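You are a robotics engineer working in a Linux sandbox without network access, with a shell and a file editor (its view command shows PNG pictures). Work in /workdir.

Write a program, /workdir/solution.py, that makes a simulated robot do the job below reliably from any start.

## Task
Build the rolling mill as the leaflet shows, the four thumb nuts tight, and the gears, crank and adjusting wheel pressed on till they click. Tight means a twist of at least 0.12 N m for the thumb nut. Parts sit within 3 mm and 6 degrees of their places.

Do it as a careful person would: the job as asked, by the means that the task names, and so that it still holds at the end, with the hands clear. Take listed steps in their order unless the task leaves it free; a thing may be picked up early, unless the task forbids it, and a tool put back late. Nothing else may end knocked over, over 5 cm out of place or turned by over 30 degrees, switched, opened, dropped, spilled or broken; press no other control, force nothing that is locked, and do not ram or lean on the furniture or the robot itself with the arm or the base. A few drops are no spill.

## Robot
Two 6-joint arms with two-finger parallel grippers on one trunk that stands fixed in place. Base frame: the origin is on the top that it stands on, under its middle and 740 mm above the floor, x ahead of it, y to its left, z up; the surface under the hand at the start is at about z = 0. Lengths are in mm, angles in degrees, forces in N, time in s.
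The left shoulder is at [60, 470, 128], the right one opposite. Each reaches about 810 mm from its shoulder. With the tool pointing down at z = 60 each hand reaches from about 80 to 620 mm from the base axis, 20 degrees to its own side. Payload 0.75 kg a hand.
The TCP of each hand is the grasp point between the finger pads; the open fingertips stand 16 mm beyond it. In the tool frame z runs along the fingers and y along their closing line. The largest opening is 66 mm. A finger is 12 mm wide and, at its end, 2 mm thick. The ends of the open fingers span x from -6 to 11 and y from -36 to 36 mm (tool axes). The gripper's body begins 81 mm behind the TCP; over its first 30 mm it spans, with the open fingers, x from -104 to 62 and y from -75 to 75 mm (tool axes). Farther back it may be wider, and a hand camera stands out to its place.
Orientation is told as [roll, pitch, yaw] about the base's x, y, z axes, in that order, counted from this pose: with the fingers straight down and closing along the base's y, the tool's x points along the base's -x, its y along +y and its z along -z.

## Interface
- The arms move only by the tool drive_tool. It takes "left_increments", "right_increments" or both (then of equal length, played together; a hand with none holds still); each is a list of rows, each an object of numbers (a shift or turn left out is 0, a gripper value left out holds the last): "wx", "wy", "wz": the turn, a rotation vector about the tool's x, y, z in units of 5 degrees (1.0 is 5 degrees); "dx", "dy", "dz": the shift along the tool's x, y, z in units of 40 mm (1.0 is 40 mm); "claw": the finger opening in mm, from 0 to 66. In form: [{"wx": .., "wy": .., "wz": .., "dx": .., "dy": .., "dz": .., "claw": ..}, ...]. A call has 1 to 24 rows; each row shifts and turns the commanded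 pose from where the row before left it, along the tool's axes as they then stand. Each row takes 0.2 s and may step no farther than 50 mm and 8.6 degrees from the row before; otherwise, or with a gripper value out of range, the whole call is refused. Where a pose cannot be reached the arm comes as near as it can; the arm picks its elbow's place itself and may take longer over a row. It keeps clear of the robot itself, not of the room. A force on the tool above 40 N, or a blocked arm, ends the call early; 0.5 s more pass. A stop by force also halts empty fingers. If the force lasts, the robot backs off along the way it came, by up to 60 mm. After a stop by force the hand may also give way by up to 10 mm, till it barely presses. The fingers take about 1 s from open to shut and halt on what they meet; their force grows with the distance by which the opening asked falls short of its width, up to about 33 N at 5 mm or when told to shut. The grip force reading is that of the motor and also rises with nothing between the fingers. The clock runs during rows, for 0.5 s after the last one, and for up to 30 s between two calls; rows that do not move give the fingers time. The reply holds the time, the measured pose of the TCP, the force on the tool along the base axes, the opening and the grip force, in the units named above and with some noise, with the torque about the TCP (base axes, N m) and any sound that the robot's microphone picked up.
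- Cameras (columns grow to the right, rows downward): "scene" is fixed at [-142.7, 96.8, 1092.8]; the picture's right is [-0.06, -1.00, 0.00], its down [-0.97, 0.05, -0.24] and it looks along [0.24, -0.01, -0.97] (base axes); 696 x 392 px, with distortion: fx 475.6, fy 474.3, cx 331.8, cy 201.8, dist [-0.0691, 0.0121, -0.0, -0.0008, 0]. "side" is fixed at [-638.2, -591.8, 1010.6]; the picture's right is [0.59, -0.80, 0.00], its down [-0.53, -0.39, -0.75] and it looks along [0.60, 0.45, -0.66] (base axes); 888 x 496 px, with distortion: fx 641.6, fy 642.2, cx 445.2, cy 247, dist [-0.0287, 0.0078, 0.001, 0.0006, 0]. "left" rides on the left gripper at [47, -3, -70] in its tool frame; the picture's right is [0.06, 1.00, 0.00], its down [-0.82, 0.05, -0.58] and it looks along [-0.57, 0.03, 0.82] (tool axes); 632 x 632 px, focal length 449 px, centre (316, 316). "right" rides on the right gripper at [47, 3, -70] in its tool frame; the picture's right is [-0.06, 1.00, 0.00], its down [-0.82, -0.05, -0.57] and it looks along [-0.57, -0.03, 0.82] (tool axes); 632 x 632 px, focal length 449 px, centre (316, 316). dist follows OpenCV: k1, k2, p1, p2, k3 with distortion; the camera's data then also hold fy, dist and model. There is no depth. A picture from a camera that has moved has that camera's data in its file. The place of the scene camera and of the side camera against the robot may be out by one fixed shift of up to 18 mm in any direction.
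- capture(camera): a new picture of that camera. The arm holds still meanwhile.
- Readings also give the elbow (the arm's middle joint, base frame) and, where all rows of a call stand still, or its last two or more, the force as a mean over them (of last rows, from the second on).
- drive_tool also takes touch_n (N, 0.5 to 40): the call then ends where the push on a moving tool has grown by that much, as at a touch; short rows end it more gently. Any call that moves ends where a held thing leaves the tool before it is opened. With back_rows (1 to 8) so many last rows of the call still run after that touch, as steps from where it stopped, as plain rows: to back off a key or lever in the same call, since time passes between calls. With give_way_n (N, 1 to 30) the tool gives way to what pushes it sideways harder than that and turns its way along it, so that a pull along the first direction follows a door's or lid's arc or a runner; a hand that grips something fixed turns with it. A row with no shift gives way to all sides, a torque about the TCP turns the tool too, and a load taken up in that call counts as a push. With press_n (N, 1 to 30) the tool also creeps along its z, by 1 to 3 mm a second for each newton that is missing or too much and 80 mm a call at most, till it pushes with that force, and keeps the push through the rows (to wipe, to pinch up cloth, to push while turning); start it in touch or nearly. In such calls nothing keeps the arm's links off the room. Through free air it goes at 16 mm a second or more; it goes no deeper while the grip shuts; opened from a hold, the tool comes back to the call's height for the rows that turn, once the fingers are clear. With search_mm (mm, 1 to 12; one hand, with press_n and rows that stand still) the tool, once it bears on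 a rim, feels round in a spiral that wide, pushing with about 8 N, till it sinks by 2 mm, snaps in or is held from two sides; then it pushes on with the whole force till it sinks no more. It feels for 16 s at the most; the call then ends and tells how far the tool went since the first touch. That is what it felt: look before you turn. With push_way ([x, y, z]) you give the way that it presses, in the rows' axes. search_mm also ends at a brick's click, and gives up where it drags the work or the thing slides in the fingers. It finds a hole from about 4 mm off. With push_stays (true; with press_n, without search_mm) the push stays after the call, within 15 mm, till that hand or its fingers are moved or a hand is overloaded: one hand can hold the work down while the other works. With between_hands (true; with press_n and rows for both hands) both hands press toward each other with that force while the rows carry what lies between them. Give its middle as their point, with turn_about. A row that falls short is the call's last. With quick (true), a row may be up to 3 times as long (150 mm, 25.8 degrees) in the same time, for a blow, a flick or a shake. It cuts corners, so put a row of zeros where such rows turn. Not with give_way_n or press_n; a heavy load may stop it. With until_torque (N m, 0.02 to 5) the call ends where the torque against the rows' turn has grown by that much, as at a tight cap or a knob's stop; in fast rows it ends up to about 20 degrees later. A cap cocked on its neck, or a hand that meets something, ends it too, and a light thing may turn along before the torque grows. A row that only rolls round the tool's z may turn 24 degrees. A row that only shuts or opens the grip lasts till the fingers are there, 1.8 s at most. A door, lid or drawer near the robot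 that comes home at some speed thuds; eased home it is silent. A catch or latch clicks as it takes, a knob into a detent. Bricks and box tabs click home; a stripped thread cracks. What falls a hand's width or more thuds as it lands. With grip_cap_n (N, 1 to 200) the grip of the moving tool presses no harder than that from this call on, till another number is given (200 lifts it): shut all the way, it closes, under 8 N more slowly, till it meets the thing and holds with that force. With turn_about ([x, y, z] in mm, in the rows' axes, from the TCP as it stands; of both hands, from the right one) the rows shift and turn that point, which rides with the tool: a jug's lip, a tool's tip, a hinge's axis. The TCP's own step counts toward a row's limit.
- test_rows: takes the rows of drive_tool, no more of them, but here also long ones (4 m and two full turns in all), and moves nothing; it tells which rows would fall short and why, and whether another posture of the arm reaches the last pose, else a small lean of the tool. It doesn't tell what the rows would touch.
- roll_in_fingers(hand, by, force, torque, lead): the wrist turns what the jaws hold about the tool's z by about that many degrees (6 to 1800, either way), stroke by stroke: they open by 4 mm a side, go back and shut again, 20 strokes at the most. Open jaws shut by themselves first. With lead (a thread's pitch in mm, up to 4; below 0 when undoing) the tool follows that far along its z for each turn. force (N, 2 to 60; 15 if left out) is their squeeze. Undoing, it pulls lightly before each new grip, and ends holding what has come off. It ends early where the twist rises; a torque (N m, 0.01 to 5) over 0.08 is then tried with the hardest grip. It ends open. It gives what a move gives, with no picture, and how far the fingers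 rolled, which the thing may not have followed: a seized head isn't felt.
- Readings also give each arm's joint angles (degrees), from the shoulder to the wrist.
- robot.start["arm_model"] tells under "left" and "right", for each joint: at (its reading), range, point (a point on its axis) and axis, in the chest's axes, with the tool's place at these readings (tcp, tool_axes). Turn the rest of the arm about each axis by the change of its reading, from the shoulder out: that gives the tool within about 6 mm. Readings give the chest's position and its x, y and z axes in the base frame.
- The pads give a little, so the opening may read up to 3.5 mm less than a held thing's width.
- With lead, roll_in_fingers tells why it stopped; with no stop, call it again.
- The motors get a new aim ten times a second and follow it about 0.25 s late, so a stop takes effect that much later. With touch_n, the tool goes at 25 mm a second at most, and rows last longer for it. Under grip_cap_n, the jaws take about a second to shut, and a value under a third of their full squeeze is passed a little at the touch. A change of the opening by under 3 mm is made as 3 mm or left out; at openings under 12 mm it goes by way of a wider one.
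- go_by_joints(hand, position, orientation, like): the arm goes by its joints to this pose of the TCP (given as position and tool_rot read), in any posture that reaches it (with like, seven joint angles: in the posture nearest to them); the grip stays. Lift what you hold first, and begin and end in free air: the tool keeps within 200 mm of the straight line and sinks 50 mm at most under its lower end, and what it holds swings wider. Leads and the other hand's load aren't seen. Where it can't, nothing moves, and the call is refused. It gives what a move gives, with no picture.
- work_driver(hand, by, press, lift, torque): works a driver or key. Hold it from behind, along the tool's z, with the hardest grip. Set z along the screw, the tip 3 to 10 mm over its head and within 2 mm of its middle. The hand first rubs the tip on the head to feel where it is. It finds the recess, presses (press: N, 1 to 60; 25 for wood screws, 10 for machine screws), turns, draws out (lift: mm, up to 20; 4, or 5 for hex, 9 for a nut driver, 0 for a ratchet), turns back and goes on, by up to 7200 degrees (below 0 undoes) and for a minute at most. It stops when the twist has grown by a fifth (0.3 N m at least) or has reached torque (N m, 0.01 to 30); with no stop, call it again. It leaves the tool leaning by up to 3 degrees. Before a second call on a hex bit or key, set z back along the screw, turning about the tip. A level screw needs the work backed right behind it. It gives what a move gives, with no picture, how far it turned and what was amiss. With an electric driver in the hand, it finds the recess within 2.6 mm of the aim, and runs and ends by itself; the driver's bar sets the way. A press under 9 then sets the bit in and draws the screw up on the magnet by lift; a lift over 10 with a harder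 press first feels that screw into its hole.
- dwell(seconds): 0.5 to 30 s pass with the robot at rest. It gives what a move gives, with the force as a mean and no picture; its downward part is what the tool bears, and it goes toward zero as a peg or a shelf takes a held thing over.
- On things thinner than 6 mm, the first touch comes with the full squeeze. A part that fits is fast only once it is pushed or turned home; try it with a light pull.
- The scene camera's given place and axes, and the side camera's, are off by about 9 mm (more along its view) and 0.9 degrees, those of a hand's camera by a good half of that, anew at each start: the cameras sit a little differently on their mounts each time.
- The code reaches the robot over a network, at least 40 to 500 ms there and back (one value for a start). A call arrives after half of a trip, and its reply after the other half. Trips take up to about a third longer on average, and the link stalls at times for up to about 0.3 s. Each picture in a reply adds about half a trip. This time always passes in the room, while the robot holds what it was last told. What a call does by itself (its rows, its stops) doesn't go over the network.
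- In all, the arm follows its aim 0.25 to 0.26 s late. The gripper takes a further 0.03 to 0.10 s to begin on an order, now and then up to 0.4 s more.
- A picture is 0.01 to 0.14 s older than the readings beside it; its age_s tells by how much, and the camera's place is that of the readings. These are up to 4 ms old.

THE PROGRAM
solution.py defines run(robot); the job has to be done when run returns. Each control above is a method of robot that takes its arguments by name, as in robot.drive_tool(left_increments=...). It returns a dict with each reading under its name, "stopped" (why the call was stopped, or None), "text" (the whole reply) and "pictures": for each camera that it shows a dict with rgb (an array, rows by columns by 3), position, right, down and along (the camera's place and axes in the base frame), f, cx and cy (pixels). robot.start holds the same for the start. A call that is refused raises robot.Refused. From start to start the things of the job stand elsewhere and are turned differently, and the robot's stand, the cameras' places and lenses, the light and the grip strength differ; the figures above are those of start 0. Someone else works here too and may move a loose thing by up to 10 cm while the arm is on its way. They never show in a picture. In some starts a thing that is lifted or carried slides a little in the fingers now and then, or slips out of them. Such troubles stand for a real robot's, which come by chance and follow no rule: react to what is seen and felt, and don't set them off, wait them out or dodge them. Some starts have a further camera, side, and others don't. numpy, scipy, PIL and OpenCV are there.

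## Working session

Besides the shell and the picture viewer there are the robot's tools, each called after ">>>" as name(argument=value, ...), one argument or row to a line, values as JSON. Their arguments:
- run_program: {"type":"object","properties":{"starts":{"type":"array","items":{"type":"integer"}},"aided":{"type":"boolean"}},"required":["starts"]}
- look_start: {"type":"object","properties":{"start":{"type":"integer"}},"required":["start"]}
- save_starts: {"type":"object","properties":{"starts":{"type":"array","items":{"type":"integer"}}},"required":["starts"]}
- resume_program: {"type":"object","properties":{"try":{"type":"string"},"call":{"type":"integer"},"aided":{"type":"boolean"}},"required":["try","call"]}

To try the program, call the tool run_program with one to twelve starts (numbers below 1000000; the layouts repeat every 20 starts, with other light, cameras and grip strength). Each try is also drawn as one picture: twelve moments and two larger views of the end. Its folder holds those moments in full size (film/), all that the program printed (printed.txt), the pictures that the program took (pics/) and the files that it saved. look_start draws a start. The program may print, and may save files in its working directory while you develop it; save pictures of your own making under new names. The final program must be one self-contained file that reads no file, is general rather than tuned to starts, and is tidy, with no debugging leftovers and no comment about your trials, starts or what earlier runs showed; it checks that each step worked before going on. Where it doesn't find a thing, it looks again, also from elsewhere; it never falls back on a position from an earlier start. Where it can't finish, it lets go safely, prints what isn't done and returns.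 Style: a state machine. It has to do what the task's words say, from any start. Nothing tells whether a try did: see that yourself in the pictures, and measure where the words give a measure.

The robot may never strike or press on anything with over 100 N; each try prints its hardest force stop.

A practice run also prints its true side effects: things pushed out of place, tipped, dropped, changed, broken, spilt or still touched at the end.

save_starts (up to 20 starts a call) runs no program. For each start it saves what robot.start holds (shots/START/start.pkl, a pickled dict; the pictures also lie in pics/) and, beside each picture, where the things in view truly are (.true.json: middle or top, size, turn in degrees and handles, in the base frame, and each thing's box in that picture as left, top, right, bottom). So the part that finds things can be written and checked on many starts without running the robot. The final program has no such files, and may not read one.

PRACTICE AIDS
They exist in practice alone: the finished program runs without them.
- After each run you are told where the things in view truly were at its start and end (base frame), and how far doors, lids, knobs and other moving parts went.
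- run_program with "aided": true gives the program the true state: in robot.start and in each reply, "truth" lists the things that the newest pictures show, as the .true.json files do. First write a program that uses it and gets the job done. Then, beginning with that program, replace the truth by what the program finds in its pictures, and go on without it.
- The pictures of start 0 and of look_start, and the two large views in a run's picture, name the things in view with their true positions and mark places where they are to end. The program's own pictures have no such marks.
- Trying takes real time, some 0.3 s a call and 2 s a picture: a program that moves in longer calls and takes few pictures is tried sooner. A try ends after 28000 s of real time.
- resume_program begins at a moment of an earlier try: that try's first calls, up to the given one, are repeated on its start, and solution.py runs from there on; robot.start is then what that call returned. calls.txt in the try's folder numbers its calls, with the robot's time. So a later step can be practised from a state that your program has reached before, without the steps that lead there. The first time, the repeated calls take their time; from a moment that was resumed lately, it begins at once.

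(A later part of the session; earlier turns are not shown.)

```bash
cd /workdir; cat src/55_joints* src/60_hand*
```

```text
# ---------------------------------------------------------------- the arms' kinematics
# A posture is the six angles waist, shoulder, elbow, forearm roll, wrist pitch and wrist roll.

UPPER_ARM = np.array([59.55, 0, 300.0])
FOREARM, HAND_LENGTH = 300.0, 199.7
JOINT_RANGE = np.array([[-175, -104, 2, -175, -105, -175], [175, 70, 178, 175, 126, 175]])
STIFFNESS = np.array([0.75, 2.4, 2.4, 0.2, 0.65, 0.2])  # N m a degree
DOWNWARD = turn(Y, 180)


class Joints(Node):
    """An arm's joints: their readings, and the offsets by which the true angles differ from them."""

    def __init__(self, belief, sign):
        super().__init__(belief, None, np.zeros(6), spread(*[2.5] * 6))
        self.sign = sign
        self.shoulder = np.array([60, -470 * sign, 128.0])
        self.axes = [sign * Z, Y, Y, sign * X, Y, sign * X]
        self.read = np.zeros(6)

    def chain(self, angles):
        """The pose of each joint's link, and last the tool's."""
        links = [shift(*self.shoulder), np.eye(4), shift(*UPPER_ARM) @ turn(Y, -90), shift(FOREARM), np.eye(4), np.eye(4)]
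        poses = [np.eye(4)]
        for link, axis, angle in zip(links, self.axes, angles):
            poses.append(poses[-1] @ link @ turn(axis, angle))
        return poses[1:] + [poses[-1] @ shift(HAND_LENGTH) @ turn(Y, 90)]

    def place(self, angles):
        return self.chain(angles)[-1]

    def solve(self, pose, wrist_up):
        """The angles that put the tool at a pose, with the wrist bent down or up; None beyond reach."""
        wrist = apply(pose, -HAND_LENGTH * Z) - self.shoulder
        out, span, upper = np.hypot(*wrist[:2]), np.linalg.norm(wrist), np.linalg.norm(UPPER_ARM)
        cosine = (upper ** 2 + span ** 2 - FOREARM ** 2) / (2 * upper * span)
        if abs(cosine) > 1:
            return None
        lean = np.arctan2(out, wrist[2]) - np.arccos(cosine)
        waist, shoulder, slope = np.degrees([
            np.arctan2(wrist[1], wrist[0]), lean - np.arctan2(UPPER_ARM[0], UPPER_ARM[2]),
            np.arctan2(upper * np.cos(lean) - wrist[2], out - upper * np.sin(lean))])
        rest = turn(Y, -slope) @ turn(Z, -waist) @ pose @ turn(Y, -90)
        bend = -1 if wrist_up else 1
        roll, pitch, spin = np.degrees([
            np.arctan2(bend * rest[1, 0], -bend * rest[2, 0]), bend * np.arccos(np.clip(rest[0, 0], -1, 1)),
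            np.arctan2(bend * rest[0, 1], bend * rest[0, 2])])
        return np.array([self.sign * waist, shoulder, slope - shoulder + 90, self.sign * roll, pitch, self.sign * spin])

    def nearest(self, pose, like):
        """Of the angles that put the tool at a pose, those nearest to `like`; None beyond reach."""
        both = [self.solve(pose, wrist_up) for wrist_up in (False, True)]
        return None if both[0] is None else min(both, key=lambda angles: np.abs(angles - like).sum())

    def screws(self, angles):
        """The twist in the base frame that one degree of each joint gives the tool."""
        return np.column_stack([carried(link) @ np.r_[0, 0, 0, axis] for link, axis in zip(self.chain(angles), self.axes)])

    def yielding(self, angles, force, behind=0.0):
        """By how much the joints give way to a force that acts so far behind the TCP."""
        point = apply(self.place(angles), -behind * Z)
        return np.r_[np.degrees(force), np.cross(point, force)] @ self.screws(angles) / 1000 / STIFFNESS

    @property
    def pose(self):
        return self.place(self.read + self.local)

    def own_rates(self):
        return self.screws(self.read + self.local)

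    def nudge(self, twist):
        self.local = self.local + twist


# ---------------------------------------------------------------- one arm with its gripper and camera

LENS = shift(47, 0, -70) @ turn(Y, -35.1) @ turn(Z, 90)
LENS_SKEW = 3.43
MOUNT_DOUBT = spread(4, 4, 7, 0.5, 0.5, 0.5)
SLACK_DOUBT = spread(0.5, 0.5, 0.5, 0.12, 0.12, 0.12)
FINGERTIP, PAD = 17.0, 3.0
# A finger's corners: far side at the root, both ends of the tip, and the outer edge that faces the camera.
FINGER = np.array([(-23.6, 6.2, -44), (-1.1, -0.1, 17.6), (7.6, -0.1, 17.6), (8.7, 1.9, 17.6), (15, 15.8, -14)])
BODY = np.array([(x, y, -98, 20) for x in (-18, 8) for y in range(-58, 59, 29)]
                + [(0, 0, -135, 40), (0, 0, -170, 38), (0, 0, -205, 45), (-55, 0, -118, 26), (-88, 0, -118, 30),
                   (49, 0, -72, 14)])
HAND_WEIGHT = 4.6
HELD_UP, BLOCKED = 12.0, 18.0
LEAST_PLAY = np.array([0.23, 0.12, 0.1, 0.08, 0.1, 0.25])


class Setback(Exception):
    """A step did not go as planned."""


def finger_corners(width):
    return [(FINGER + [0, width / 2, 0]) * [1, side, 1] for side in (-1, 1)]


class Hand:
    """Moves an arm so that its true pose, not just its command, gets where it is wanted."""

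    def __init__(self, robot, side, belief):
        self.robot, self.side = robot, side
        sign = 1 if side == "right" else -1
        self.joints = Joints(belief, sign)
        self.tool = Node(belief, self.joints, np.eye(4), SLACK_DOUBT)
        self.camera = Node(belief, self.tool, turn(Z, sign * LENS_SKEW) @ LENS, MOUNT_DOUBT)
        self.held = None
        self.heard = ""
        self.mounted = False
        self.note(robot.start)
        self.last_look = self.joints.read
        # A joint is commanded beyond where it is wanted: by its sag, by the `slack` of its friction, by a learned `lead`.
        self.slack, self.lead = np.zeros(6), np.zeros(6)
        self.rest()

    def note(self, reply):
        """Takes in the readings of a reply."""
        angles = np.delete(reply[self.side + "_joint angles"], 2)
        pose = shift(*reply[self.side + "_position"])
        pose[:3, :3] = Rotation.from_euler("xyz", reply[self.side + "_tool_rot"], degrees=True).as_matrix()
        self.joints.read = self.refined(angles, pose @ DOWNWARD)
        self.width = reply[self.side + "_grip_width"]
        self.felt = np.array(reply[self.side + "_wrist_force"])
        self.twist = -np.array(reply[self.side + "_wrist_torque"]) @ (pose @ DOWNWARD)[:3, 2]
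        self.listen(reply)
        return reply

    def listen(self, reply):
        self.heard += "".join(line for line in reply["text"].splitlines() if "heard" in line)

    @property
    def clicked(self):
        return "snap" in self.heard or "click" in self.heard

    def refined(self, angles, pose):
        """Joint readings, made as fine as the reading of the tool's pose."""
        now = self.joints.place(angles)
        scale = np.array([1, 1, 1, 2, 2, 2])
        rates = scale[:, None] * (carried(inverse(now)) @ self.joints.screws(angles))
        return angles + np.linalg.solve(rates.T @ rates + 0.02 * np.eye(6), rates.T @ (scale * to_twist(inverse(now) @ pose)))

    def posture(self, pose, like=None):
        """The readings at which the tool truly has a pose; None where it can't get there."""
        target = pose @ inverse(self.tool.local)
        angles = self.joints.solve(target, False)
        if angles is None:
            return None
        if like is not None:
            angles = self.joints.nearest(target, like)
        elif abs(angles[3]) > 90:
            angles = self.joints.solve(target, True)
        angles = angles - self.joints.local
        free = np.all((angles > JOINT_RANGE[0] + 3) & (angles < JOINT_RANGE[1] - 3)) and angles[2] > 22
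        return angles if free else None

    def pose_at(self, posture):
        return self.joints.place(posture + self.joints.local) @ self.tool.local

    def hull(self, width=None):
        """Balls (middle and radius, in the tool's axes) that cover the hand and what it holds."""
        points = []
        for corners in finger_corners(self.width if width is None else width):
            points += [np.linspace(corners[a], corners[b], 6) for a, b in ((1, 0), (3, 4))]
        if self.held is not None:
            edges = self.held.kind.shape.table[:, :3]
            points.append(apply(self.held.local, edges[::len(edges) // 40]))
        points = np.vstack(points)
        return np.vstack([BODY, np.column_stack([points, np.ones(len(points))])])

    def sag(self, posture):
        weight = 0 if self.held is None else self.held.kind.weight
        return self.joints.yielding(posture, -HAND_WEIGHT * Z, 100) + self.joints.yielding(posture, -weight * Z - self.force)

    def play(self, posture):
        """How far each joint's command may stray before the joint follows it."""
        return LEAST_PLAY + 0.6 * np.abs(self.joints.yielding(posture, -HAND_WEIGHT * Z, 100))

    def rest(self):
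        """Where the command is no longer known, takes it to be the one that holds the arm as it stands."""
        self.wanted, self.force, self.adrift = self.joints.read, np.zeros(3), True
        self.aim = self.joints.place(self.wanted - self.sag(self.wanted) + self.slack + self.lead)

    def resume(self):
        """Lifts the arm a little by an order that is not relative, so that its command is known again."""
        angles = self.posture(raised(self.tool.pose, 8), self.joints.read)
        if angles is None:
            angles = self.joints.read
        slack = np.clip(angles - self.joints.read, -self.play(angles), self.play(angles))
        command = angles - self.sag(angles) + slack
        aim = self.joints.place(command)
        orientation = Rotation.from_matrix((aim @ DOWNWARD)[:3, :3]).as_euler("xyz", degrees=True)
        with contextlib.suppress(self.robot.Refused):
            self.note(self.robot.go_by_joints(hand=self.side, position=aim[:3, 3].tolist(),
                                              orientation=orientation.tolist(), like=np.insert(command, 2, 0).tolist()))
            self.aim, self.wanted, self.slack, self.lead, self.adrift = aim, angles, slack, np.zeros(6), False
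            self.catch_up()

    def send(self, rows, **options):
        """Plays rows, and tells why they were cut short, if they were."""
        for first in range(0, len(rows), 24):
            reply = self.note(self.robot.drive_tool(**{self.side + "_increments": rows[first:first + 24]}, **options))
            if reply["stopped"] or "out of reach" in reply["text"]:
                self.rest()
                return reply["stopped"] or "out of reach"
        return None

    def drive(self, rows):
        stop = self.send(rows)
        if stop:
            raise Setback(f"the {self.side} arm was stopped: {stop}")

    @property
    def rolled(self):
        return self.joints.sign * self.joints.read[5]

    def roll(self, angle, pace, **options):
        """Rolls the hand round what is between its pads, so many degrees a row."""
        count = int(abs(angle) / pace) + 1
        stop = self.send([{"wz": float(angle) / count / 5}] * count, turn_about=[PAD, 0, 0], **options)
        self.rest()
        return stop

    def rows_to(self, posture):
        """The rows that command the arm on to a posture."""
        self.wanted = posture
        aim = self.joints.place(posture - self.sag(posture) + self.slack + self.lead)
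        gap, angle = apart(self.aim, aim)
        count = int(max(gap / 49, angle / 8.4)) + 1
        rows = []
        for pose in [between(self.aim, aim, (k + 1) / count) for k in range(count)]:
            twist = to_twist(inverse(self.aim) @ pose) / [40, 40, 40, 5, 5, 5]
            rows.append(dict(zip(("dx", "dy", "dz", "wx", "wy", "wz"), twist.tolist())))
            self.aim = pose
        return rows

    def steer(self, postures, claw=None, learn=1.0):
        """Plays a path, and learns a share of how far the joints trail at its end."""
        rows = []
        for posture in postures:
            play = self.play(posture)
            self.slack = np.clip(self.slack + 2 * (posture - self.wanted), -play, play)
            rows += self.rows_to(posture)
        if claw is not None:
            rows[0]["claw"] = float(claw)
        self.drive(rows + [{}])
        self.catch_up(learn)

    def settle(self):
        """Waits for the hand, which drifts on unread for a while after the wrist has been nearly straight."""
        self.note(self.robot.dwell(seconds=3.5))
        self.catch_up()

    def catch_up(self, share=1.0):
        trail = share * (self.wanted - self.joints.read)
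        self.lead, self.wanted = np.clip(self.lead + trail, -4, 4), self.wanted - trail

    def glide(self, goal, step=15, claw=None, learn=1.0):
        """Goes straight to a pose."""
        start = self.pose_at(self.wanted)
        gap, angle = apart(start, goal)
        count = int(max(gap / step, angle / 6)) + 1
        postures = [self.wanted]
        for k in range(count):
            postures.append(self.posture(between(start, goal, (k + 1) / count), postures[-1]))
            if postures[-1] is None:
                raise Setback(f"a pose is out of the {self.side} arm's reach")
        self.steer(postures[1:], claw, learn)

    def creep(self, goals):
        """Steps through poses in free air.  The joints stick at rest, so only a steady advance homes in on a line."""
        for goal in goals:
            self.glide(goal, learn=0.6)
            if -self.felt @ goal[:3, 2] > BLOCKED:
                raise Setback(f"something is in the {self.side} hand's way")

    def feed(self, goal, way):
        """Goes to a pose along a direction, in touch with a guide, till it is there or held up."""
        left = (goal - self.pose_at(self.wanted))[:3, 3] @ way
        for step in itertools.chain((2.5, 2.5, 5), itertools.repeat(12)):
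            left -= np.clip(left - 1, 2.5, step)
            self.glide(shift(*-left * way) @ goal, step=4, learn=0)
            if -self.felt @ way > HELD_UP or (goal - self.tool.pose)[:3, 3] @ way < 1 or left < -9:
                return

    def bear(self, force, posture=None):
        """Presses with a force, in a posture or else where it has got to."""
        before, rows = self.force, []
        for self.force in np.linspace(before, force, 4)[1:]:
            rows += self.rows_to(self.joints.read if posture is None else posture)
        self.drive(rows + [{}, {}])

    def relax(self):
        self.bear(np.zeros(3))

    def grip(self, width):
        self.drive([{"claw": float(width)}, {}])

    def photo(self):
        """A picture of this hand's camera, and the joint readings that go with it."""
        reply = self.robot.capture(camera=self.side)
        self.listen(reply)
        picture = reply["pictures"][self.side]
        pose = shift(*picture["position"])
        pose[:3, :3] = Rotation.from_matrix(np.column_stack([picture[way] for way in ("right", "down", "along")])).as_matrix()
        self.joints.read = self.refined(self.joints.read, pose @ inverse(turn(Z, self.joints.sign * LENS_SKEW) @ LENS))
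        return picture, self.joints.read

    def view(self, picture, read):
        """A picture as a view from where the camera is believed to have been, with the fingers masked."""
        kept = np.exp(-np.abs(read - self.last_look).sum() / 80)
        self.joints.read = self.last_look = read
        self.tool.local = from_twist(kept * to_twist(self.tool.local))
        self.tool.fade(kept, (1 - kept ** 2) * SLACK_DOUBT)
        view = View(picture, self.camera.pose)
        for corners, side in zip(finger_corners(self.width), (-1, 1)):
            outline = view.project(apply(self.tool.pose, np.vstack([corners, corners[-1] + [0, side * 80, 0]])))
            below = [[outline[-1, 0], 1500], outline[0] + 3 * (outline[0] - outline[1])]
            polygon = np.vstack([outline, below]).astype(np.int32)
            cv2.fillPoly(view.blind, [polygon], 1)
            cv2.polylines(view.blind, [polygon], True, 1, 9)
        return view

    def find_mount(self, picture):
        """Learns from the outline of the open fingers how the camera sits on the gripper."""
        fingers = Shape(2.0)
        for corners in finger_corners(self.width):
            for a, b in ((0, 1), (1, 2), (3, 4)):
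                fingers.line(corners[a], corners[b])
        view = View(picture, self.camera.pose)
        _, known, noise = self.tool.belief.relation(self.camera, self.tool)
        fit = view.locate(fingers, self.tool.pose, known + noise)
        self.mounted = fit.score > 0.6
        if self.mounted:
            self.tool.belief.learn(self.camera, self.tool, fit)
```

```bash
cd /workdir; cat src/70_bench* src/80_steps*
```

```text
# ---------------------------------------------------------------- the bench: looking and getting about

RESTING_DOUBT = spread(4, 4, 0.4, 0.15, 0.15, 6)
STRAY_DOUBT = spread(4, 4, 3, 1.5, 1.5, 6)
PUSHED_DOUBT = spread(7, 7, 0, 0, 0, 7)
MARGIN = 14.0
ELBOW_ROOM = 552.0
DETOURS = (0, 35), (0, 80), (0, 140), (50, 20), (60, 90), (130, 60), (130, 140)
WORK_AREA = (-100, -440), (440, 440)
LOOKOUTS = [np.array([x, y, 10.0]) for x in (90, 260) for y in (-330, -150, 150, 330)]
STOCK = {BEARING: 2, SPACER: 2, PRESSURE: 2, YOKE: 1, CRANK: 1, NUT: 4, WHEEL: 1, GEAR: 2, GROOVED: 1, PLAIN: 1}
TRAYS = {"left": (BEARING, SPACER, PRESSURE, YOKE), "right": (CRANK, NUT, WHEEL, GEAR, GROOVED, PLAIN)}
USUAL_HEADINGS = range(-114, -65, 6)


def fixtures():
    """The robot's mast and arm bases, and the room that is left to the leaflet behind the work."""
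    mast, bases, leaflet = Shape(), Shape(), Shape()
    mast.rods += [(2, np.array([5.0, 0, 0]), 55, 55), (2, np.array([0.0, 0, 55]), 70, 42)]
    mast.rods += [(2, np.array([-0.25 * (z - 125), 0, z]), 50, 34) for z in range(125, 500, 50)]
    for y in (-470, 470):
        bases.rods += [(2, np.array([60.0, y, 0]), 25, 100), (2, np.array([60.0, y, 25]), 140, 60)]
    for z in range(0, 250, 25):
        leaflet.solid((330 + 0.42 * z, -230, z), (480, 300, z + 25))
    return mast, bases, leaflet


def viewpoint(target, distance, bearing, tilt=0.0):
    """The tool's pose from which the camera sees `target` just beyond the fingertips, looking toward `bearing`."""
    sight = apply(LENS, distance * unit(np.array([0, -0.2, 1])))
    return shift(*target) @ turn(Z, bearing) @ turn(Y, -tilt) @ DOWNWARD @ shift(*-sight)


class Bench:
    """The things on the bench, and the two hands that look at them and move among them."""

    def __init__(self, robot):
        self.belief = Belief()
        self.hands = {side: Hand(robot, side, self.belief) for side in ("left", "right")}
        self.fixtures = fixtures()
        self.frame, self.frame_moved = None, False
        self.things, self.last_lost = [], None

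    def view(self, hand, shot=None):
        return hand.view(*(shot or hand.photo()))

    def stage(self, view, hand, but=None):
        """Tells a view where its camera is now believed to be, and what stands in the way."""
        view.pose = hand.camera.pose
        view.standing = [(thing.kind.shape, thing.pose) for thing in self.things if thing is not but]

    def sight(self, view, hand, thing, stray=None):
        """Finds a thing near where it is expected and learns from it; None if the view doesn't show that place.

        With the doubt `stray`, it is also sought where it may have got to by a push or a slip.
        """
        self.stage(view, hand, thing)
        _, known, noise = self.belief.relation(hand.camera, thing)
        doubt = known + noise + spread(0.3, 0.3, 0.3, 0.1, 0.1, 0.1)
        fit = view.locate(thing.kind.shape, thing.pose, doubt)
        if fit.seen < 100:
            return None
        if stray is not None:
            other = view.locate(thing.kind.shape, thing.pose, doubt + stray)
            if other.seen > 100 and other.score > max(fit.score + 2.6 / np.sqrt(other.seen), thing.kind.least - 0.1):
                thing.fade(1.0, stray)
                fit = other
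        found = bool(fit.score > thing.kind.least - (0.25 if thing is hand.held else 0.12))
        if found:
            self.belief.learn(hand.camera, thing, fit)
        return found

    def sight_mill(self, view, hand):
        """Learns from the frame and from what is built into it."""
        found = [self.sight(view, hand, self.frame, 0.3 * PUSHED_DOUBT)] * 2
        found += [self.sight(view, hand, thing) for thing in self.things if thing.built_in]
        self.frame_moved = found.count(False) > found.count(True)
        if self.frame_moved:
            raise Setback("the mill is not where it was")

    def inspect(self, hand, thing, stray):
        """Whether a thing on the mill is found, from where the hand is or else from another side."""
        target = thing.pose[:3, 3]
        for swing in (None, 0, 50, -50):
            shot = hand.photo() if swing is None else self.look_from(hand, target, 210, self.bearing(hand, target) + swing, 10)
            if shot is not None:
                view = self.view(hand, shot)
                self.sight_mill(view, hand)
                if self.sight(view, hand, thing, stray):
                    return True
        return False

    def discover(self, view, hand, kinds, level, headings, doubt):
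        """Admits the parts that a view shows and that are still missing, each as the kind that fits it best."""
        self.stage(view, hand)
        found = []
        for kind in filter(self.missing, kinds):
            angles = [angle for angle in headings if angle < min(headings) + max(kind.period, 1)]
            for pose in view.search(kind, *WORK_AREA, level, angles, 3 + 2 * STOCK[kind]):
                rates = carried(inverse(pose)) @ self.belief.rates(hand.camera)
                fit = view.locate(kind.shape, pose, doubt + rates @ self.belief.doubt @ rates.T)
                if fit.seen > 120 and view.bears_out(kind, fit):
                    found.append((kind, fit))
        taken = [(thing.kind.shape, thing.pose) for thing in self.things]
        for kind, fit in sorted(found, key=lambda entry: -entry[1].score * entry[1].seen ** 0.1):
            core = apply(fit.pose, kind.shape.core)
            if all(shape.distance(apply(inverse(pose), core)).min() > 0 for shape, pose in taken):
                taken.append((kind.shape, fit.pose))
                if self.missing(kind):
                    self.things.append(Thing(self.belief, kind))
                    self.place(hand, self.things[-1], fit, level, doubt)

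    def place(self, hand, thing, fit, level, doubt):
        """Takes a thing to rest on a level, where a fit has it."""
        pose = shift(*fit.pose[:2, 3], level + thing.kind.rest) @ turn(Z, heading(fit.pose))
        thing.attach(None, pose, doubt + spread(30, 30, 0, 0, 0, 0))
        self.belief.learn(hand.camera, thing, fit)

    def forget(self, thing):
        if thing in self.things:
            self.things.remove(thing)
            self.last_lost = np.r_[thing.pose[:2, 3], 10]

    def loose(self, kind):
        return [thing for thing in self.things if thing.kind is kind and not thing.built_in]

    def missing(self, kind):
        return STOCK[kind] - sum(thing.kind is kind for thing in self.things)

    def clearances(self, hand, postures, hull, but=None):
        """For each posture, how far a hull stays from each obstacle."""
        chains = [hand.joints.chain(posture + hand.joints.local) for posture in postures]
        points, radii = np.array([apply(chain[-1], hull[:, :3]) for chain in chains]), hull[:, 3]
        columns = [[ELBOW_ROOM - chain[2][1, 3] for chain in chains], np.min(points[..., 2] - radii, axis=1) - TRAY_FLOOR]
        obstacles = [(shape, np.eye(4)) for shape in self.fixtures]
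        obstacles += [(thing.kind.shape, thing.pose) for thing in self.things if thing not in (hand.held, but)]
        for shape, pose in obstacles:
            columns.append(np.min(shape.distance(apply(inverse(pose), points)) - radii, axis=1))
        return np.column_stack(columns)

    def crowding(self, hand, pose, hull=None, but=None):
        """How badly a pose falls short of keeping clear of everything; infinite if it can't be reached."""
        posture = hand.posture(pose)
        if posture is None:
            return np.inf
        gaps = self.clearances(hand, [posture], hand.hull() if hull is None else hull, but)
        return np.sum(np.maximum(MARGIN - gaps, 0) ** 2)

    def roomiest(self, hand, poses):
        """The first of some poses that keeps clear, else the least crowded."""
        return min(poses, key=lambda pose: self.crowding(hand, pose))

    def route(self, hand, goal):
        """Postures from here to a pose, along the shortest of many detours that keeps clear."""
        first, last, hull = hand.wanted, hand.posture(goal), hand.hull()
        if last is None:
            raise Setback(f"a pose is out of the {hand.side} arm's reach")
        needed = np.minimum(self.clearances(hand, [first, last], hull).min(axis=0) - 1, MARGIN)
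        stops = [first]
        for share, (ahead, up) in itertools.product((0, 0.15, 0.35, 0.6, 0.85, 1), DETOURS):
            posture = first + share * (last - first)
            stops.append(hand.posture(shift(ahead, 0, up) @ hand.pose_at(posture), posture))
        stops = [posture for posture in stops if posture is not None] + [last]
        poses, end = [hand.pose_at(posture) for posture in stops], len(stops) - 1

        @functools.cache
        def leg(a, b):
            gap, angle = apart(poses[a], poses[b])
            count = int(max(gap / 24, angle / 7, np.abs(stops[b] - stops[a]).max() / 7)) + 1
            path = list(np.linspace(stops[a], stops[b], count + 1)[1:])
            return np.maximum(needed - self.clearances(hand, path, hull).min(axis=0), 0).sum(), path

        ways = [list(zip((0, *via), (*via, end))) for count in range(3) for via in itertools.combinations(range(1, end), count)]
        ways.sort(key=lambda way: sum(np.linalg.norm((poses[a] - poses[b])[:3, 3]) + 10 for a, b in way))
        way = next((way for way in ways if all(leg(a, b)[0] == 0 for a, b in way)), None)
        way = way or min(ways, key=lambda way: sum(leg(a, b)[0] for a, b in way))
        return [posture for a, b in way for posture in leg(a, b)[1]]

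    def travel(self, hand, goal, claw=None):
        if hand.adrift:
            hand.resume()
        path = self.route(hand, goal)
        hand.steer(path, claw)
        if min(abs(posture[4]) for posture in path) < 30:
            hand.settle()

    def bearing(self, hand, target):
        return np.degrees(np.arctan2(*(target - hand.joints.shoulder)[1::-1]))

    def park(self, hand):
        self.travel(hand, shift(310, -400 * hand.joints.sign, 230) @ DOWNWARD)

    def look_from(self, hand, target, distance, bearing, tilt=0.0):
        """A picture of a place from a given side; None where the hand can't go."""
        pose = viewpoint(target, distance, bearing, tilt)
        if self.crowding(hand, pose) > 0:
            return None
        self.travel(hand, pose)
        return hand.photo()

    def find_frame(self, view, hand):
        """Finds the frame in a view of an arm whose errors are still unknown."""
        self.stage(view, hand, self.frame)
        fits = []
        for pose in view.search(PLINTH, (30, -140), (330, 170), 0, range(-180, 0, 6), 6):
            rates = carried(inverse(pose)) @ self.belief.rates(hand.camera)
            doubt = RESTING_DOUBT + rates @ self.belief.doubt @ rates.T
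            rough = view.fit(PLINTH.shape, pose, doubt, blurs=(10, 8, 6, 5, 4, 3, 2, 2))
            fits.append(view.fit(FRAME.shape, pose, doubt, rough.pose, blurs=(6, 5, 4, 3, 2, 1.5, 1, 1, 0.8)))
        best = max(fits, key=lambda fit: fit.score, default=None)
        if best is None or best.score < 0.5 or best.seen < 600:
            return False
        if self.frame is None:
            self.frame, self.frame_moved = Thing(self.belief, FRAME), True
            self.things.append(self.frame)
        if self.frame_moved:
            self.place(hand, self.frame, best, 0, spread(0, 0, 0.3, 0.1, 0.1, 20))
        else:
            self.belief.learn(hand.camera, self.frame, best)
        self.frame_moved = False
        return True

    def calibrate(self, hand):
        """Looks at the frame from several sides, which tells its place and the arm's errors."""
        target, sightings = np.array([165.0, 25, 50]), 0
        for distance, swing, tilt in ((310, 0, 0), (280, 0, 25), (250, -35, -10), (250, 35, -10), (230, -75, 0),
                                      (230, 75, 0), (200, 0, 12)):
            shot = self.look_from(hand, target, distance, self.bearing(hand, target) + swing, tilt)
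            if shot is None:
                continue
            if not hand.mounted and hand.held is None:
                hand.find_mount(shot[0])
            view = self.view(hand, shot)
            if (sightings and self.sight(view, hand, self.frame)) or self.find_frame(view, hand):
                target, sightings = apply(self.frame.pose, 65 * Z), sightings + 1
        if sightings < 3:
            raise Setback(f"the {hand.side} camera does not find the frame")

    def take_stock(self, hand):
        """Looks over a hand's tray till its parts are all found."""
        side = -hand.joints.sign
        for x, bearing in ((100, 0), (190, 0), (200, -35 * side), (90, -60 * side)):
            shot = self.look_from(hand, np.array([x, 235 * side, 15]), 270, bearing, -22)
            if shot is None:
                continue
            view = self.view(hand, shot)
            for thing in self.things:
                self.sight(view, hand, thing)
            self.discover(view, hand, TRAYS[hand.side], TRAY_FLOOR, USUAL_HEADINGS, RESTING_DOUBT)
            if not any(map(self.missing, TRAYS[hand.side])):
                break

    def lookouts(self):
        """Places to look for missing parts, beginning where the last one went missing."""
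        if self.last_lost is None:
            return LOOKOUTS
        return sorted(LOOKOUTS + [self.last_lost], key=lambda spot: np.linalg.norm(spot - self.last_lost))

    def look_for_strays(self, hand, spot, attempt):
        """Looks for missing parts round a spot, however they are turned, from a side that changes with each attempt."""
        swings = np.roll([0, 40, -40, 80, -80], 1 - max(attempt, 1))
        for swing, distance in itertools.product(swings, (270, 330)):
            shot = self.look_from(hand, spot, distance, self.bearing(hand, spot) + swing, -22)
            if shot is not None:
                view = self.view(hand, shot)
                for thing in self.things:
                    self.sight(view, hand, thing)
                self.discover(view, hand, STOCK, TRAY_FLOOR / 2, range(-180, 180, 6), STRAY_DOUBT)
                return
# ---------------------------------------------------------------- the leaflet

@dataclasses.dataclass
class Hold:
    """How a kind of part is gripped: its width, the fingertips' height on it, and the tool's possible turns."""
    width: float
    tip: float
    bearings: tuple = (0,)
    pitches: tuple = (0,)

    def grips(self):
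        """The tool's poses in the part's axes."""
        return [shift(z=self.tip + 4.2 * abs(np.sin(np.radians(pitch)))) @ turn(Z, bearing) @ turn(Y, pitch)
                @ DOWNWARD @ shift(-PAD, 0, -FINGERTIP) for bearing, pitch in itertools.product(self.bearings, self.pitches)]


HOLDS = {BEARING: Hold(18, 4, (90,)), SPACER: Hold(18, 16.5, (90,)), PRESSURE: Hold(18, 12, (90,)), YOKE: Hold(30, 2),
         PLAIN: Hold(32, -5, (180,)), GROOVED: Hold(32, -5, (180,)), NUT: Hold(21, 2.5),
         GEAR: Hold(32, 1.3, pitches=(14, 20, 27, 34)), CRANK: Hold(HUB_WIDTH, 3, (180, 162, 198), (14, 20, 27, 34)),
         WHEEL: Hold(44, 13, pitches=(0, -12, -22, 12, 22))}


@dataclasses.dataclass(eq=False)
class Step:
    """A part goes along its own -z to a seat in the frame's axes, where it is laid, screwed, pressed or handed over.

    It is guided over the last `stroke` of that way, is clear of everything at `reach`, and is let
    go `early` where the fingers have no room to go on.
    """
    kind: Kind
    side: str
    seat: np.ndarray
    stroke: float
    reach: float
    early: float = 0.0
    manner: str = "lay"


def over_posts(kind, x, level, early=0.0):
    return Step(kind, "left", shift(x, 0, level), POST_TOP - level, POST_TOP - level, early)


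def into_bearings(kind, level):
    return Step(kind, "right", shift(z=level), 16, POST_TOP + 16 - level)


def onto_thread(x, y):
    return Step(NUT, "right" if x > 0 else "left", shift(x, y, NUT_SEAT), POST_TOP - NUT_SEAT, 15, manner="screw")


def onto_shaft(kind, start, tip, level):
    return Step(kind, "right", shift(start, 0, level) @ turn(Y, 90), tip - start, tip - start, manner="press")


def handover(side):
    """Rests a nut on the yoke, where both hands reach it."""
    return Step(NUT, side, shift(25, 0, YOKE_TOP), 0, 22, manner="rest")


def leaflet():
    return [over_posts(BEARING, 40, 50), over_posts(BEARING, -40, 50), into_bearings(PLAIN, LOWER_AXIS),
            over_posts(SPACER, 40, 70, 1.0), over_posts(SPACER, -40, 70, 1.0), into_bearings(GROOVED, UPPER_AXIS),
            over_posts(PRESSURE, 40, 103, 4.5), over_posts(PRESSURE, -40, 103, 4.5), over_posts(YOKE, 0, 124),
            *(onto_thread(x, y) for x, y in POSTS),
            onto_shaft(GEAR, 51, 81.5, LOWER_AXIS), onto_shaft(GEAR, 51, 64.7, UPPER_AXIS),
            onto_shaft(CRANK, 65, 81.5, LOWER_AXIS), Step(WHEEL, "right", shift(z=144), 12, 12, manner="press")]


def alike(kind):
    """The turns about its z that leave a part as it was."""
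    return [turn(Z, angle) for angle in range(0, 360, int(kind.period) or 15)]
```

```bash
cd /workdir; cat src/90_machine*
```

```text
# ---------------------------------------------------------------- the state machine

HELD_DOUBT = spread(1.5, 1.0, 1.5, 1.5, 3.0, 1.5)
SEATED_DOUBT = spread(0.5, 0.5, 1.5, 0.7, 0.7, 0.7)
LEEWAY = {"lay": (2.5, 2.5), "screw": (2.5, 2.5), "press": (2.5, 4.5), "rest": (9, 3)}  # across and along the seat's axis
FULL_ROLL = 160
BINDING, TIGHT = 0.16, 0.24  # N m; a reading of the twist includes up to 0.1 of the wrist's friction
HARDEST_PUSH = 34.0
PATIENCE = 8


class Assembly:
    """Takes the leaflet's steps in order.  Each state is a method that returns the next one.

    survey > choose > reach > grasp > carry > align > insert > release > check > choose ... > finish
    A nut goes from insert by screw, rounds of stroke, lift and regrip, and tighten to release.
    A push fit goes by press, a gear by shift_grip before that, and one that sticks by wriggle.
    A setback in any state leads to recover, from there back into the step, to put_down or to
    search, and to give_up if a step has too many.
    """

    def __init__(self, robot):
        self.robot, self.bench, self.steps = robot, Bench(robot), leaflet()
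        self.hand = self.bench.hands["left"]
        self.part = self.grip = self.seat = self.origin = None
        self.setbacks = self.rounds = 0
        self.surveyed = self.bound = self.fast = False

    def run(self, state):
        while state is not None:
            try:
                state = state()
            except (Setback, self.robot.Refused) as setback:
                print(f"Setback in {state.__name__}: {setback}")
                self.setbacks += 1
                state = self.recover if self.setbacks <= PATIENCE else self.give_up

    # -------- planning

    @property
    def step(self):
        return self.steps[0]

    def use(self, hand):
        if hand is not self.hand:
            self.bench.park(self.hand)
        self.hand = hand

    def awkwardness(self, hand, poses, width, but=None, roll=0):
        """How crowded some poses of a hand are, how nearly they straighten elbow and wrist, and how far they twist the wrist."""
        cost = sum(self.bench.crowding(hand, pose, hand.hull(width), but) for pose in poses)
        if np.isinf(cost):
            return cost
        postures = np.array([hand.posture(pose) for pose in poses])
        cost += np.sum(np.maximum([36, 45] - np.abs(postures[:, [2, 4]]), 0) ** 2 / [10, 40])
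        return cost + np.sum((postures[0, [3, 5]] - [0, hand.joints.sign * roll]) ** 2) / 1600

    def sweep(self, hand):
        """The ends of the longest range over which a hand's wrist may roll at the step's seat."""
        rolls = np.arange(-FULL_ROLL, FULL_ROLL + 1, 20)
        angles = hand.joints.solve(self.bench.frame.pose @ self.step.seat @ DOWNWARD @ shift(z=-FINGERTIP), False)
        if angles is None:
            raise Setback(f"a post is out of the {hand.side} arm's reach")
        postures = [np.r_[(angles - hand.joints.local)[:5], hand.joints.sign * roll] for roll in rolls]
        gaps = self.bench.clearances(hand, postures, BODY)[:, 1:].min(axis=1)
        clear = gaps >= min(6, np.median(gaps))
        runs = [rolls[list(run)] for free, run in itertools.groupby(range(len(rolls)), clear.__getitem__) if free]
        return max(runs, key=len)[[0, -1]]

    def best_seat(self, hand, grip):
        """Of the step's equal seats, the one that suits a grip best, and its awkwardness."""
        step, options = self.step, []
        roll = self.sweep(hand)[0] + 15 if step.manner == "screw" else 0
        for seat in (step.seat @ spin for spin in alike(step.kind)):
            poses = [self.bench.frame.pose @ seat @ shift(z=height) @ grip for height in (step.early, step.reach + 8)]
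            options.append((self.awkwardness(hand, poses, HOLDS[step.kind].width + 8, self.part, roll), seat))
        return min(options, key=lambda option: option[0])

    def best_pick(self, hand):
        """The loose part of the step's kind that suits a hand best, and the grip on it; None if it reaches none."""
        hold, loose, options = HOLDS[self.step.kind], self.bench.loose(self.step.kind), []
        for upright in hold.grips():
            grips, at_seat = [spin @ upright for spin in alike(self.step.kind)], self.best_seat(hand, upright)[0]
            for part in [part for part in loose if part.parent is self.bench.frame] or loose:
                costs = [self.awkwardness(hand, [part.pose @ grip], hold.width + 14, part) for grip in grips]
                options.append((min(costs) + at_seat, part, grips[np.argmin(costs)]))
        cost, *pick = min(options, key=lambda option: option[0], default=(np.inf,))
        return None if np.isinf(cost) else pick

    # -------- where the part is

    def before_grip(self, height):
        """The tool's pose so far short of its grip on the part."""
        return self.part.pose @ shift(z=height) @ self.grip

    def before_seat(self, height):
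        """The tool's pose that holds the part so far short of its seat."""
        return self.bench.frame.pose @ self.seat @ shift(z=height) @ inverse(self.part.local)

    def off_seat(self):
        """Where the part is, in its seat's axes."""
        return to_twist(inverse(self.bench.frame.pose @ self.seat) @ self.part.pose)

    def before_nut(self, height):
        """The tool's pose, rolled back for a stroke, so far short of its grip on the nut on its thread."""
        return self.bench.frame.pose @ self.seat @ shift(z=max(self.off_seat()[2] - 3, 1) + height) @ self.grip

    @property
    def way(self):
        return -(self.bench.frame.pose @ self.seat)[:3, 2]

    @property
    def guided(self):
        """Whether the part is on its posts or its shaft."""
        if self.seat is None or self.part not in self.bench.things:
            return False
        return np.hypot(*self.off_seat()[:2]) < 12 and self.off_seat()[2] < self.step.reach + 2

    @property
    def gripped(self):
        return -5 < self.hand.width - HOLDS[self.part.kind].width < 2.5

    @property
    def held_doubt(self):
        return carried(self.grip) @ HELD_DOUBT @ carried(self.grip).T

    def lost(self, why):
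        self.bench.forget(self.part)
        return Setback(f"the {self.part.kind.name} {why}")

    def spot(self):
        """A new look at the part where it lies."""
        if not self.bench.sight(self.bench.view(self.hand), self.hand, self.part, PUSHED_DOUBT):
            raise self.lost("is not where it was")

    def feel(self, view):
        """Sees how the part lies in the fingers, where it may have slid."""
        self.part.fade(1.0, 0.05 * self.held_doubt)
        if not (self.gripped and self.bench.sight(view, self.hand, self.part, 6 * self.held_doubt)):
            raise Setback(f"the {self.part.kind.name} is not seen in the fingers")

    def watch(self):
        """A new look at the held part and at the mill."""
        view = self.bench.view(self.hand)
        self.feel(view)
        self.bench.sight_mill(view, self.hand)

    def lean(self, force):
        """Pushes with a force in the seat's axes, from the point on its axis that the part has reached."""
        posture = self.hand.posture(self.before_seat(self.off_seat()[2]), self.hand.wanted)
        self.hand.bear((self.bench.frame.pose @ self.seat)[:3, :3] @ force, posture)

    # -------- states: fetching a part

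    def survey(self):
        """Finds the frame and the parts, and learns each arm's errors."""
        for side in ("right", "left"):
            self.use(self.bench.hands[side])
            self.bench.calibrate(self.hand)
            self.bench.take_stock(self.hand)
        self.surveyed = True
        return self.search

    def search(self):
        """Looks for missing parts, from new sides after each setback."""
        bench = self.bench
        for spot in bench.lookouts():
            if not any(map(bench.missing, STOCK)):
                break
            self.use(bench.hands["left" if spot[1] > 0 else "right"])
            bench.look_for_strays(self.hand, spot, self.setbacks)
        return self.choose

    def choose(self):
        """Picks the part for the next step and the way to grip it."""
        self.part, self.seat, self.fast = None, None, False
        if not self.steps:
            return self.finish
        hand = self.bench.hands[self.step.side]
        pick = self.best_pick(hand)
        if pick is None and self.step.manner == "screw":
            self.steps.insert(0, handover("right" if hand.side == "left" else "left"))
            return self.choose
        if pick is None:
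            raise Setback(f"there is no {self.step.kind.name} within reach")
        self.use(hand)
        self.part, self.grip = pick
        return self.reach

    def reach(self):
        """Brings the open fingers down round the part, looking again on the way."""
        bench, hand, part = self.bench, self.hand, self.part
        bench.travel(hand, bench.roomiest(hand, [self.before_grip(height) for height in (70, 55, 44, 36)]), claw=66)
        part.fade(1.0, spread(2, 2, 0, 0, 0, 3))
        self.spot()
        hand.glide(self.before_grip(30), claw=HOLDS[part.kind].width + 14)
        hand.creep([self.before_grip(23)])
        self.spot()
        hand.creep([self.before_grip(height) for height in (16, 9, 4, 0)])
        return self.grasp

    def grasp(self):
        """Shuts the fingers on the part, lifts it, and sees how it lies in them."""
        hand, part = self.hand, self.part
        hand.grip(0)
        if not self.gripped:
            raise self.lost("is not between the fingers")
        self.origin, hand.held, hand.heard = part.pose, part, ""
        part.attach(hand.tool, inverse(self.grip), self.held_doubt)
        hand.glide(shift(*30 * self.origin[:3, 2]) @ hand.tool.pose)
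        hand.tool.fade(0.7, 0.5 * SLACK_DOUBT)
        self.feel(self.bench.view(hand))
        return self.carry

    # -------- states: building it in

    def carry(self):
        """Takes the part to just before its place."""
        bench, hand = self.bench, self.hand
        self.seat, self.rounds = self.best_seat(hand, inverse(self.part.local))[1], 0
        bench.travel(hand, bench.roomiest(hand, [self.before_seat(self.step.reach + spare) for spare in (28, 22, 16, 11, 6)]))
        return self.align

    def align(self):
        """Lines the part up as it advances to just before its guide."""
        hand, stroke = self.hand, self.step.stroke
        for tries_left in (3, 2, 1, 0):
            for gaps in ((78, 56, 36, 22, 16, 12), (9, 6, 3.5, 1.2)):
                self.watch()
                hand.creep([self.before_seat(stroke + gap) for gap in gaps if stroke + gap < self.off_seat()[2] - 1])
            if np.hypot(*self.off_seat()[:2]) < 1.1 or not tries_left:
                return self.insert
            hand.glide(self.before_seat(stroke + 20), step=8, learn=0)

    def insert(self):
        """Slides the part along its guide to its seat."""
        hand, step = self.hand, self.step
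        hand.feed(self.before_seat(step.stroke - 4 if step.manner == "screw" else step.early), self.way)
        if step.manner == "press" and hand.clicked:
            return self.press
        self.watch()
        depth, state = {"screw": (step.stroke + 2, self.screw), "press": (5, self.press)}.get(
            step.manner, (step.early + 4, self.release))
        if self.off_seat()[2] < depth:
            return self.shift_grip if step.kind is GEAR else state
        if step.manner == "press" and self.rounds < 3:
            return self.wriggle
        raise Setback(f"the {step.kind.name} is held up on its way in")

    def wriggle(self):
        """Frees a part that sticks on its shaft: pushes straight, then leans to each side in turn."""
        height, self.rounds = self.off_seat()[2], self.rounds + 1
        for force in ((0, 0, -2), (0, 0, -4), (2, 0, -5), (-2, 0, -5), (0, 2, -5), (0, -2, -5)):
            self.lean(force)
            if self.hand.clicked or self.off_seat()[2] < height - 2.5:
                self.lean((0, 0, 0))
                return self.insert
        self.hand.relax()
        raise Setback(f"the {self.step.kind.name} sticks on its shaft")

    def shift_grip(self):
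        """Moves the fingertips from a gear's rim to its face, where they neither slip nor meet the blocks."""
        hand, height = self.hand, self.off_seat()[2]
        hand.relax()
        hand.grip(HOLDS[GEAR].width + 8)
        self.part.local = self.part.local @ shift(z=HOLDS[GEAR].tip - GEAR_FACE)
        hand.glide(self.before_seat(height + 4), step=4, learn=0)
        hand.grip(HUB_WIDTH + 2.5)
        hand.feed(self.before_seat(0), self.way)
        return self.press

    def press(self):
        """Pushes harder and harder till the part clicks home, but not on once the mill gives way."""
        hand = self.hand
        for force in range(2, 40, 2):
            if hand.clicked or -hand.felt @ self.way > HARDEST_PUSH or self.off_seat()[2] < -4.5:
                break
            self.lean((0, 0, -force))
        self.fast = hand.clicked
        if not self.fast:
            hand.relax()
            raise Setback(f"the {self.part.kind.name} does not click")
        return self.release

    def screw(self):
        """Leaves the nut to its thread."""
        self.hand.bear(1.5 * self.way)
        self.part.attach(self.bench.frame, self.seat @ shift(z=self.off_seat()[2]), SEATED_DOUBT)
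        self.hand.held = None
        return self.stroke

    def stroke(self):
        """Turns the nut till the wrist is at its end or the nut binds; slowly where it may."""
        hand, self.rounds = self.hand, self.rounds + 1
        if self.rounds > 16:
            self.rounds = 0
            raise Setback("the thumb nut does not come tight")
        pace = 8 if self.off_seat()[2] < 2.4 else 24
        self.bound = "torque" in (hand.roll(self.sweep(hand)[1] - hand.rolled, pace, until_torque=BINDING) or "")
        return self.lift

    def lift(self):
        """Opens the fingers and takes them up off the nut."""
        hand = self.hand
        hand.grip(HOLDS[NUT].width + 12)
        hand.rest()
        hand.glide(raised(hand.tool.pose, 16), learn=0)
        hand.tool.fade(0.7, 0.5 * SLACK_DOUBT)
        return self.regrip

    def regrip(self):
        """Rolls the hand back above the nut, sees how far that has got, and takes it again."""
        bench, hand = self.bench, self.hand
        bench.travel(hand, self.before_nut(22), claw=HOLDS[NUT].width + 12)
        view = bench.view(hand)
        self.part.fade(1.0, spread(0.1, 0.1, 1.5, 0.1, 0.1, 0))
        bench.sight_mill(view, hand)
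        if not bench.sight(view, hand, self.part, 9 * SEATED_DOUBT) or np.hypot(*self.off_seat()[:2]) > 3:
            return self.check
        hand.creep([self.before_nut(height) for height in (15, 8, 3.5, 0)])
        hand.grip(0)
        if not self.gripped:
            raise Setback("the thumb nut is not between the fingers")
        return self.tighten if self.bound else self.stroke

    def tighten(self):
        """Twists a nut that has bound as hard as the pads can, which they do only as they climb a ridge of it."""
        hand, proofs = self.hand, 0
        for _ in range(14):
            hand.roll(4.5, 2)
            proofs += hand.twist > TIGHT
            self.fast = proofs > 1 and self.off_seat()[2] < 3
            if self.fast:
                return self.release
        return self.stroke

    def release(self):
        """Lets go of the part, and backs the fingers off along its guide."""
        hand, part, step = self.hand, self.part, self.step
        height = self.off_seat()[2]
        if hand.held:
            hand.relax()
            stays = step.manner in ("screw", "press") and not self.fast
            part.attach(self.bench.frame, self.seat @ shift(z=height * stays), SEATED_DOUBT)
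        hand.held = None
        hand.grip(HOLDS[part.kind].width + 10)
        hand.glide(shift(*-max(step.reach + 8 - height, 20) * self.way) @ hand.tool.pose)
        hand.tool.fade(0.7, 0.5 * SLACK_DOUBT)
        return self.check

    def check(self):
        """Sees that the part sits in its place; a click or a tight twist counts for more than a poor picture."""
        part, manner = self.part, self.step.manner
        self.hand.grip(66)
        seen = self.bench.inspect(self.hand, part, 9 * SEATED_DOUBT) and self.off_seat()[2] > -6
        off, (across, along) = self.off_seat(), LEEWAY[manner]
        placed = seen and np.hypot(*off[:2]) < across and abs(off[2]) < along
        if self.fast:
            if not placed:
                part.attach(self.bench.frame, self.seat, SEATED_DOUBT)
        elif not seen:
            raise self.lost("is not seen in its place")
        elif not placed or manner in ("screw", "press"):
            raise Setback(f"the {part.kind.name} is not home")
        part.built_in, self.setbacks = manner != "rest", 0
        self.steps.pop(0)
        return self.choose

    def finish(self):
        self.bench.park(self.hand)
        print("The rolling mill is built.")

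    # -------- states: setbacks

    def recover(self):
        """Backs the hand off; then goes on with the part that it still holds, or sees where that has got to."""
        bench, hand, part = self.bench, self.hand, self.part
        hand.rest()
        if hand.held and self.guided:
            self.fast = self.step.manner == "press" and hand.clicked
            if self.fast or not self.gripped:
                return self.release
        if hand.held and not self.gripped:
            hand.held = None
            bench.forget(part)
        if hand.held is None and hand.width < 60:
            hand.grip(min(max(hand.width, 22) + 10, 66))
        if hand.held and self.guided:
            hand.glide(self.before_seat(self.step.reach + 12), step=6, learn=0)
        elif hand.tool.pose[2, 3] < 220:
            hand.glide(shift(*25 * (-hand.tool.pose[:3, 2])) @ hand.tool.pose)
        if not self.surveyed:
            return self.survey
        unsure = bench.frame_moved
        if unsure:
            bench.calibrate(hand)
        if hand.held:
            return self.carry if self.setbacks % 3 else self.put_down
        if self.guided and self.step.manner == "screw" and not self.fast:
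            return self.regrip
        return self.check if self.guided and (unsure or self.fast) else self.search

    def put_down(self):
        """Sets the held part back where it came from."""
        hand, part = self.hand, self.part
        place, way = self.origin @ inverse(part.local), -self.origin[:3, 2]
        self.bench.travel(hand, shift(*-36 * way) @ place)
        hand.creep([shift(*-height * way) @ place for height in (24, 14)])
        hand.feed(place, way)
        hand.relax()
        hand.grip(min(hand.width + 12, 66))
        hand.held = None
        part.attach(None, self.origin, RESTING_DOUBT)
        hand.glide(shift(*-36 * way) @ place)
        return self.choose

    def give_up(self):
        """Lets go safely, takes the hand clear, and tells what is left to do."""
        hand = self.hand
        hand.rest()
        with contextlib.suppress(Setback, self.robot.Refused):
            if hand.held and self.gripped:
                if self.guided:
                    hand.glide(self.before_seat(self.step.reach + 12), step=6, learn=0)
                self.put_down()
        with contextlib.suppress(Setback, self.robot.Refused):
            hand.grip(min(hand.width + 12, 66))
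            hand.glide(hand.tool.pose @ shift(z=-25))
            self.bench.park(hand)
        left = [step.kind.name for step in self.steps if step.manner != "rest"]
        print("Not done: " + ", ".join(left) if left else "The rolling mill is built, but the arm is not parked.")


def run(robot):
    assembly = Assembly(robot)
    assembly.run(assembly.survey)
```

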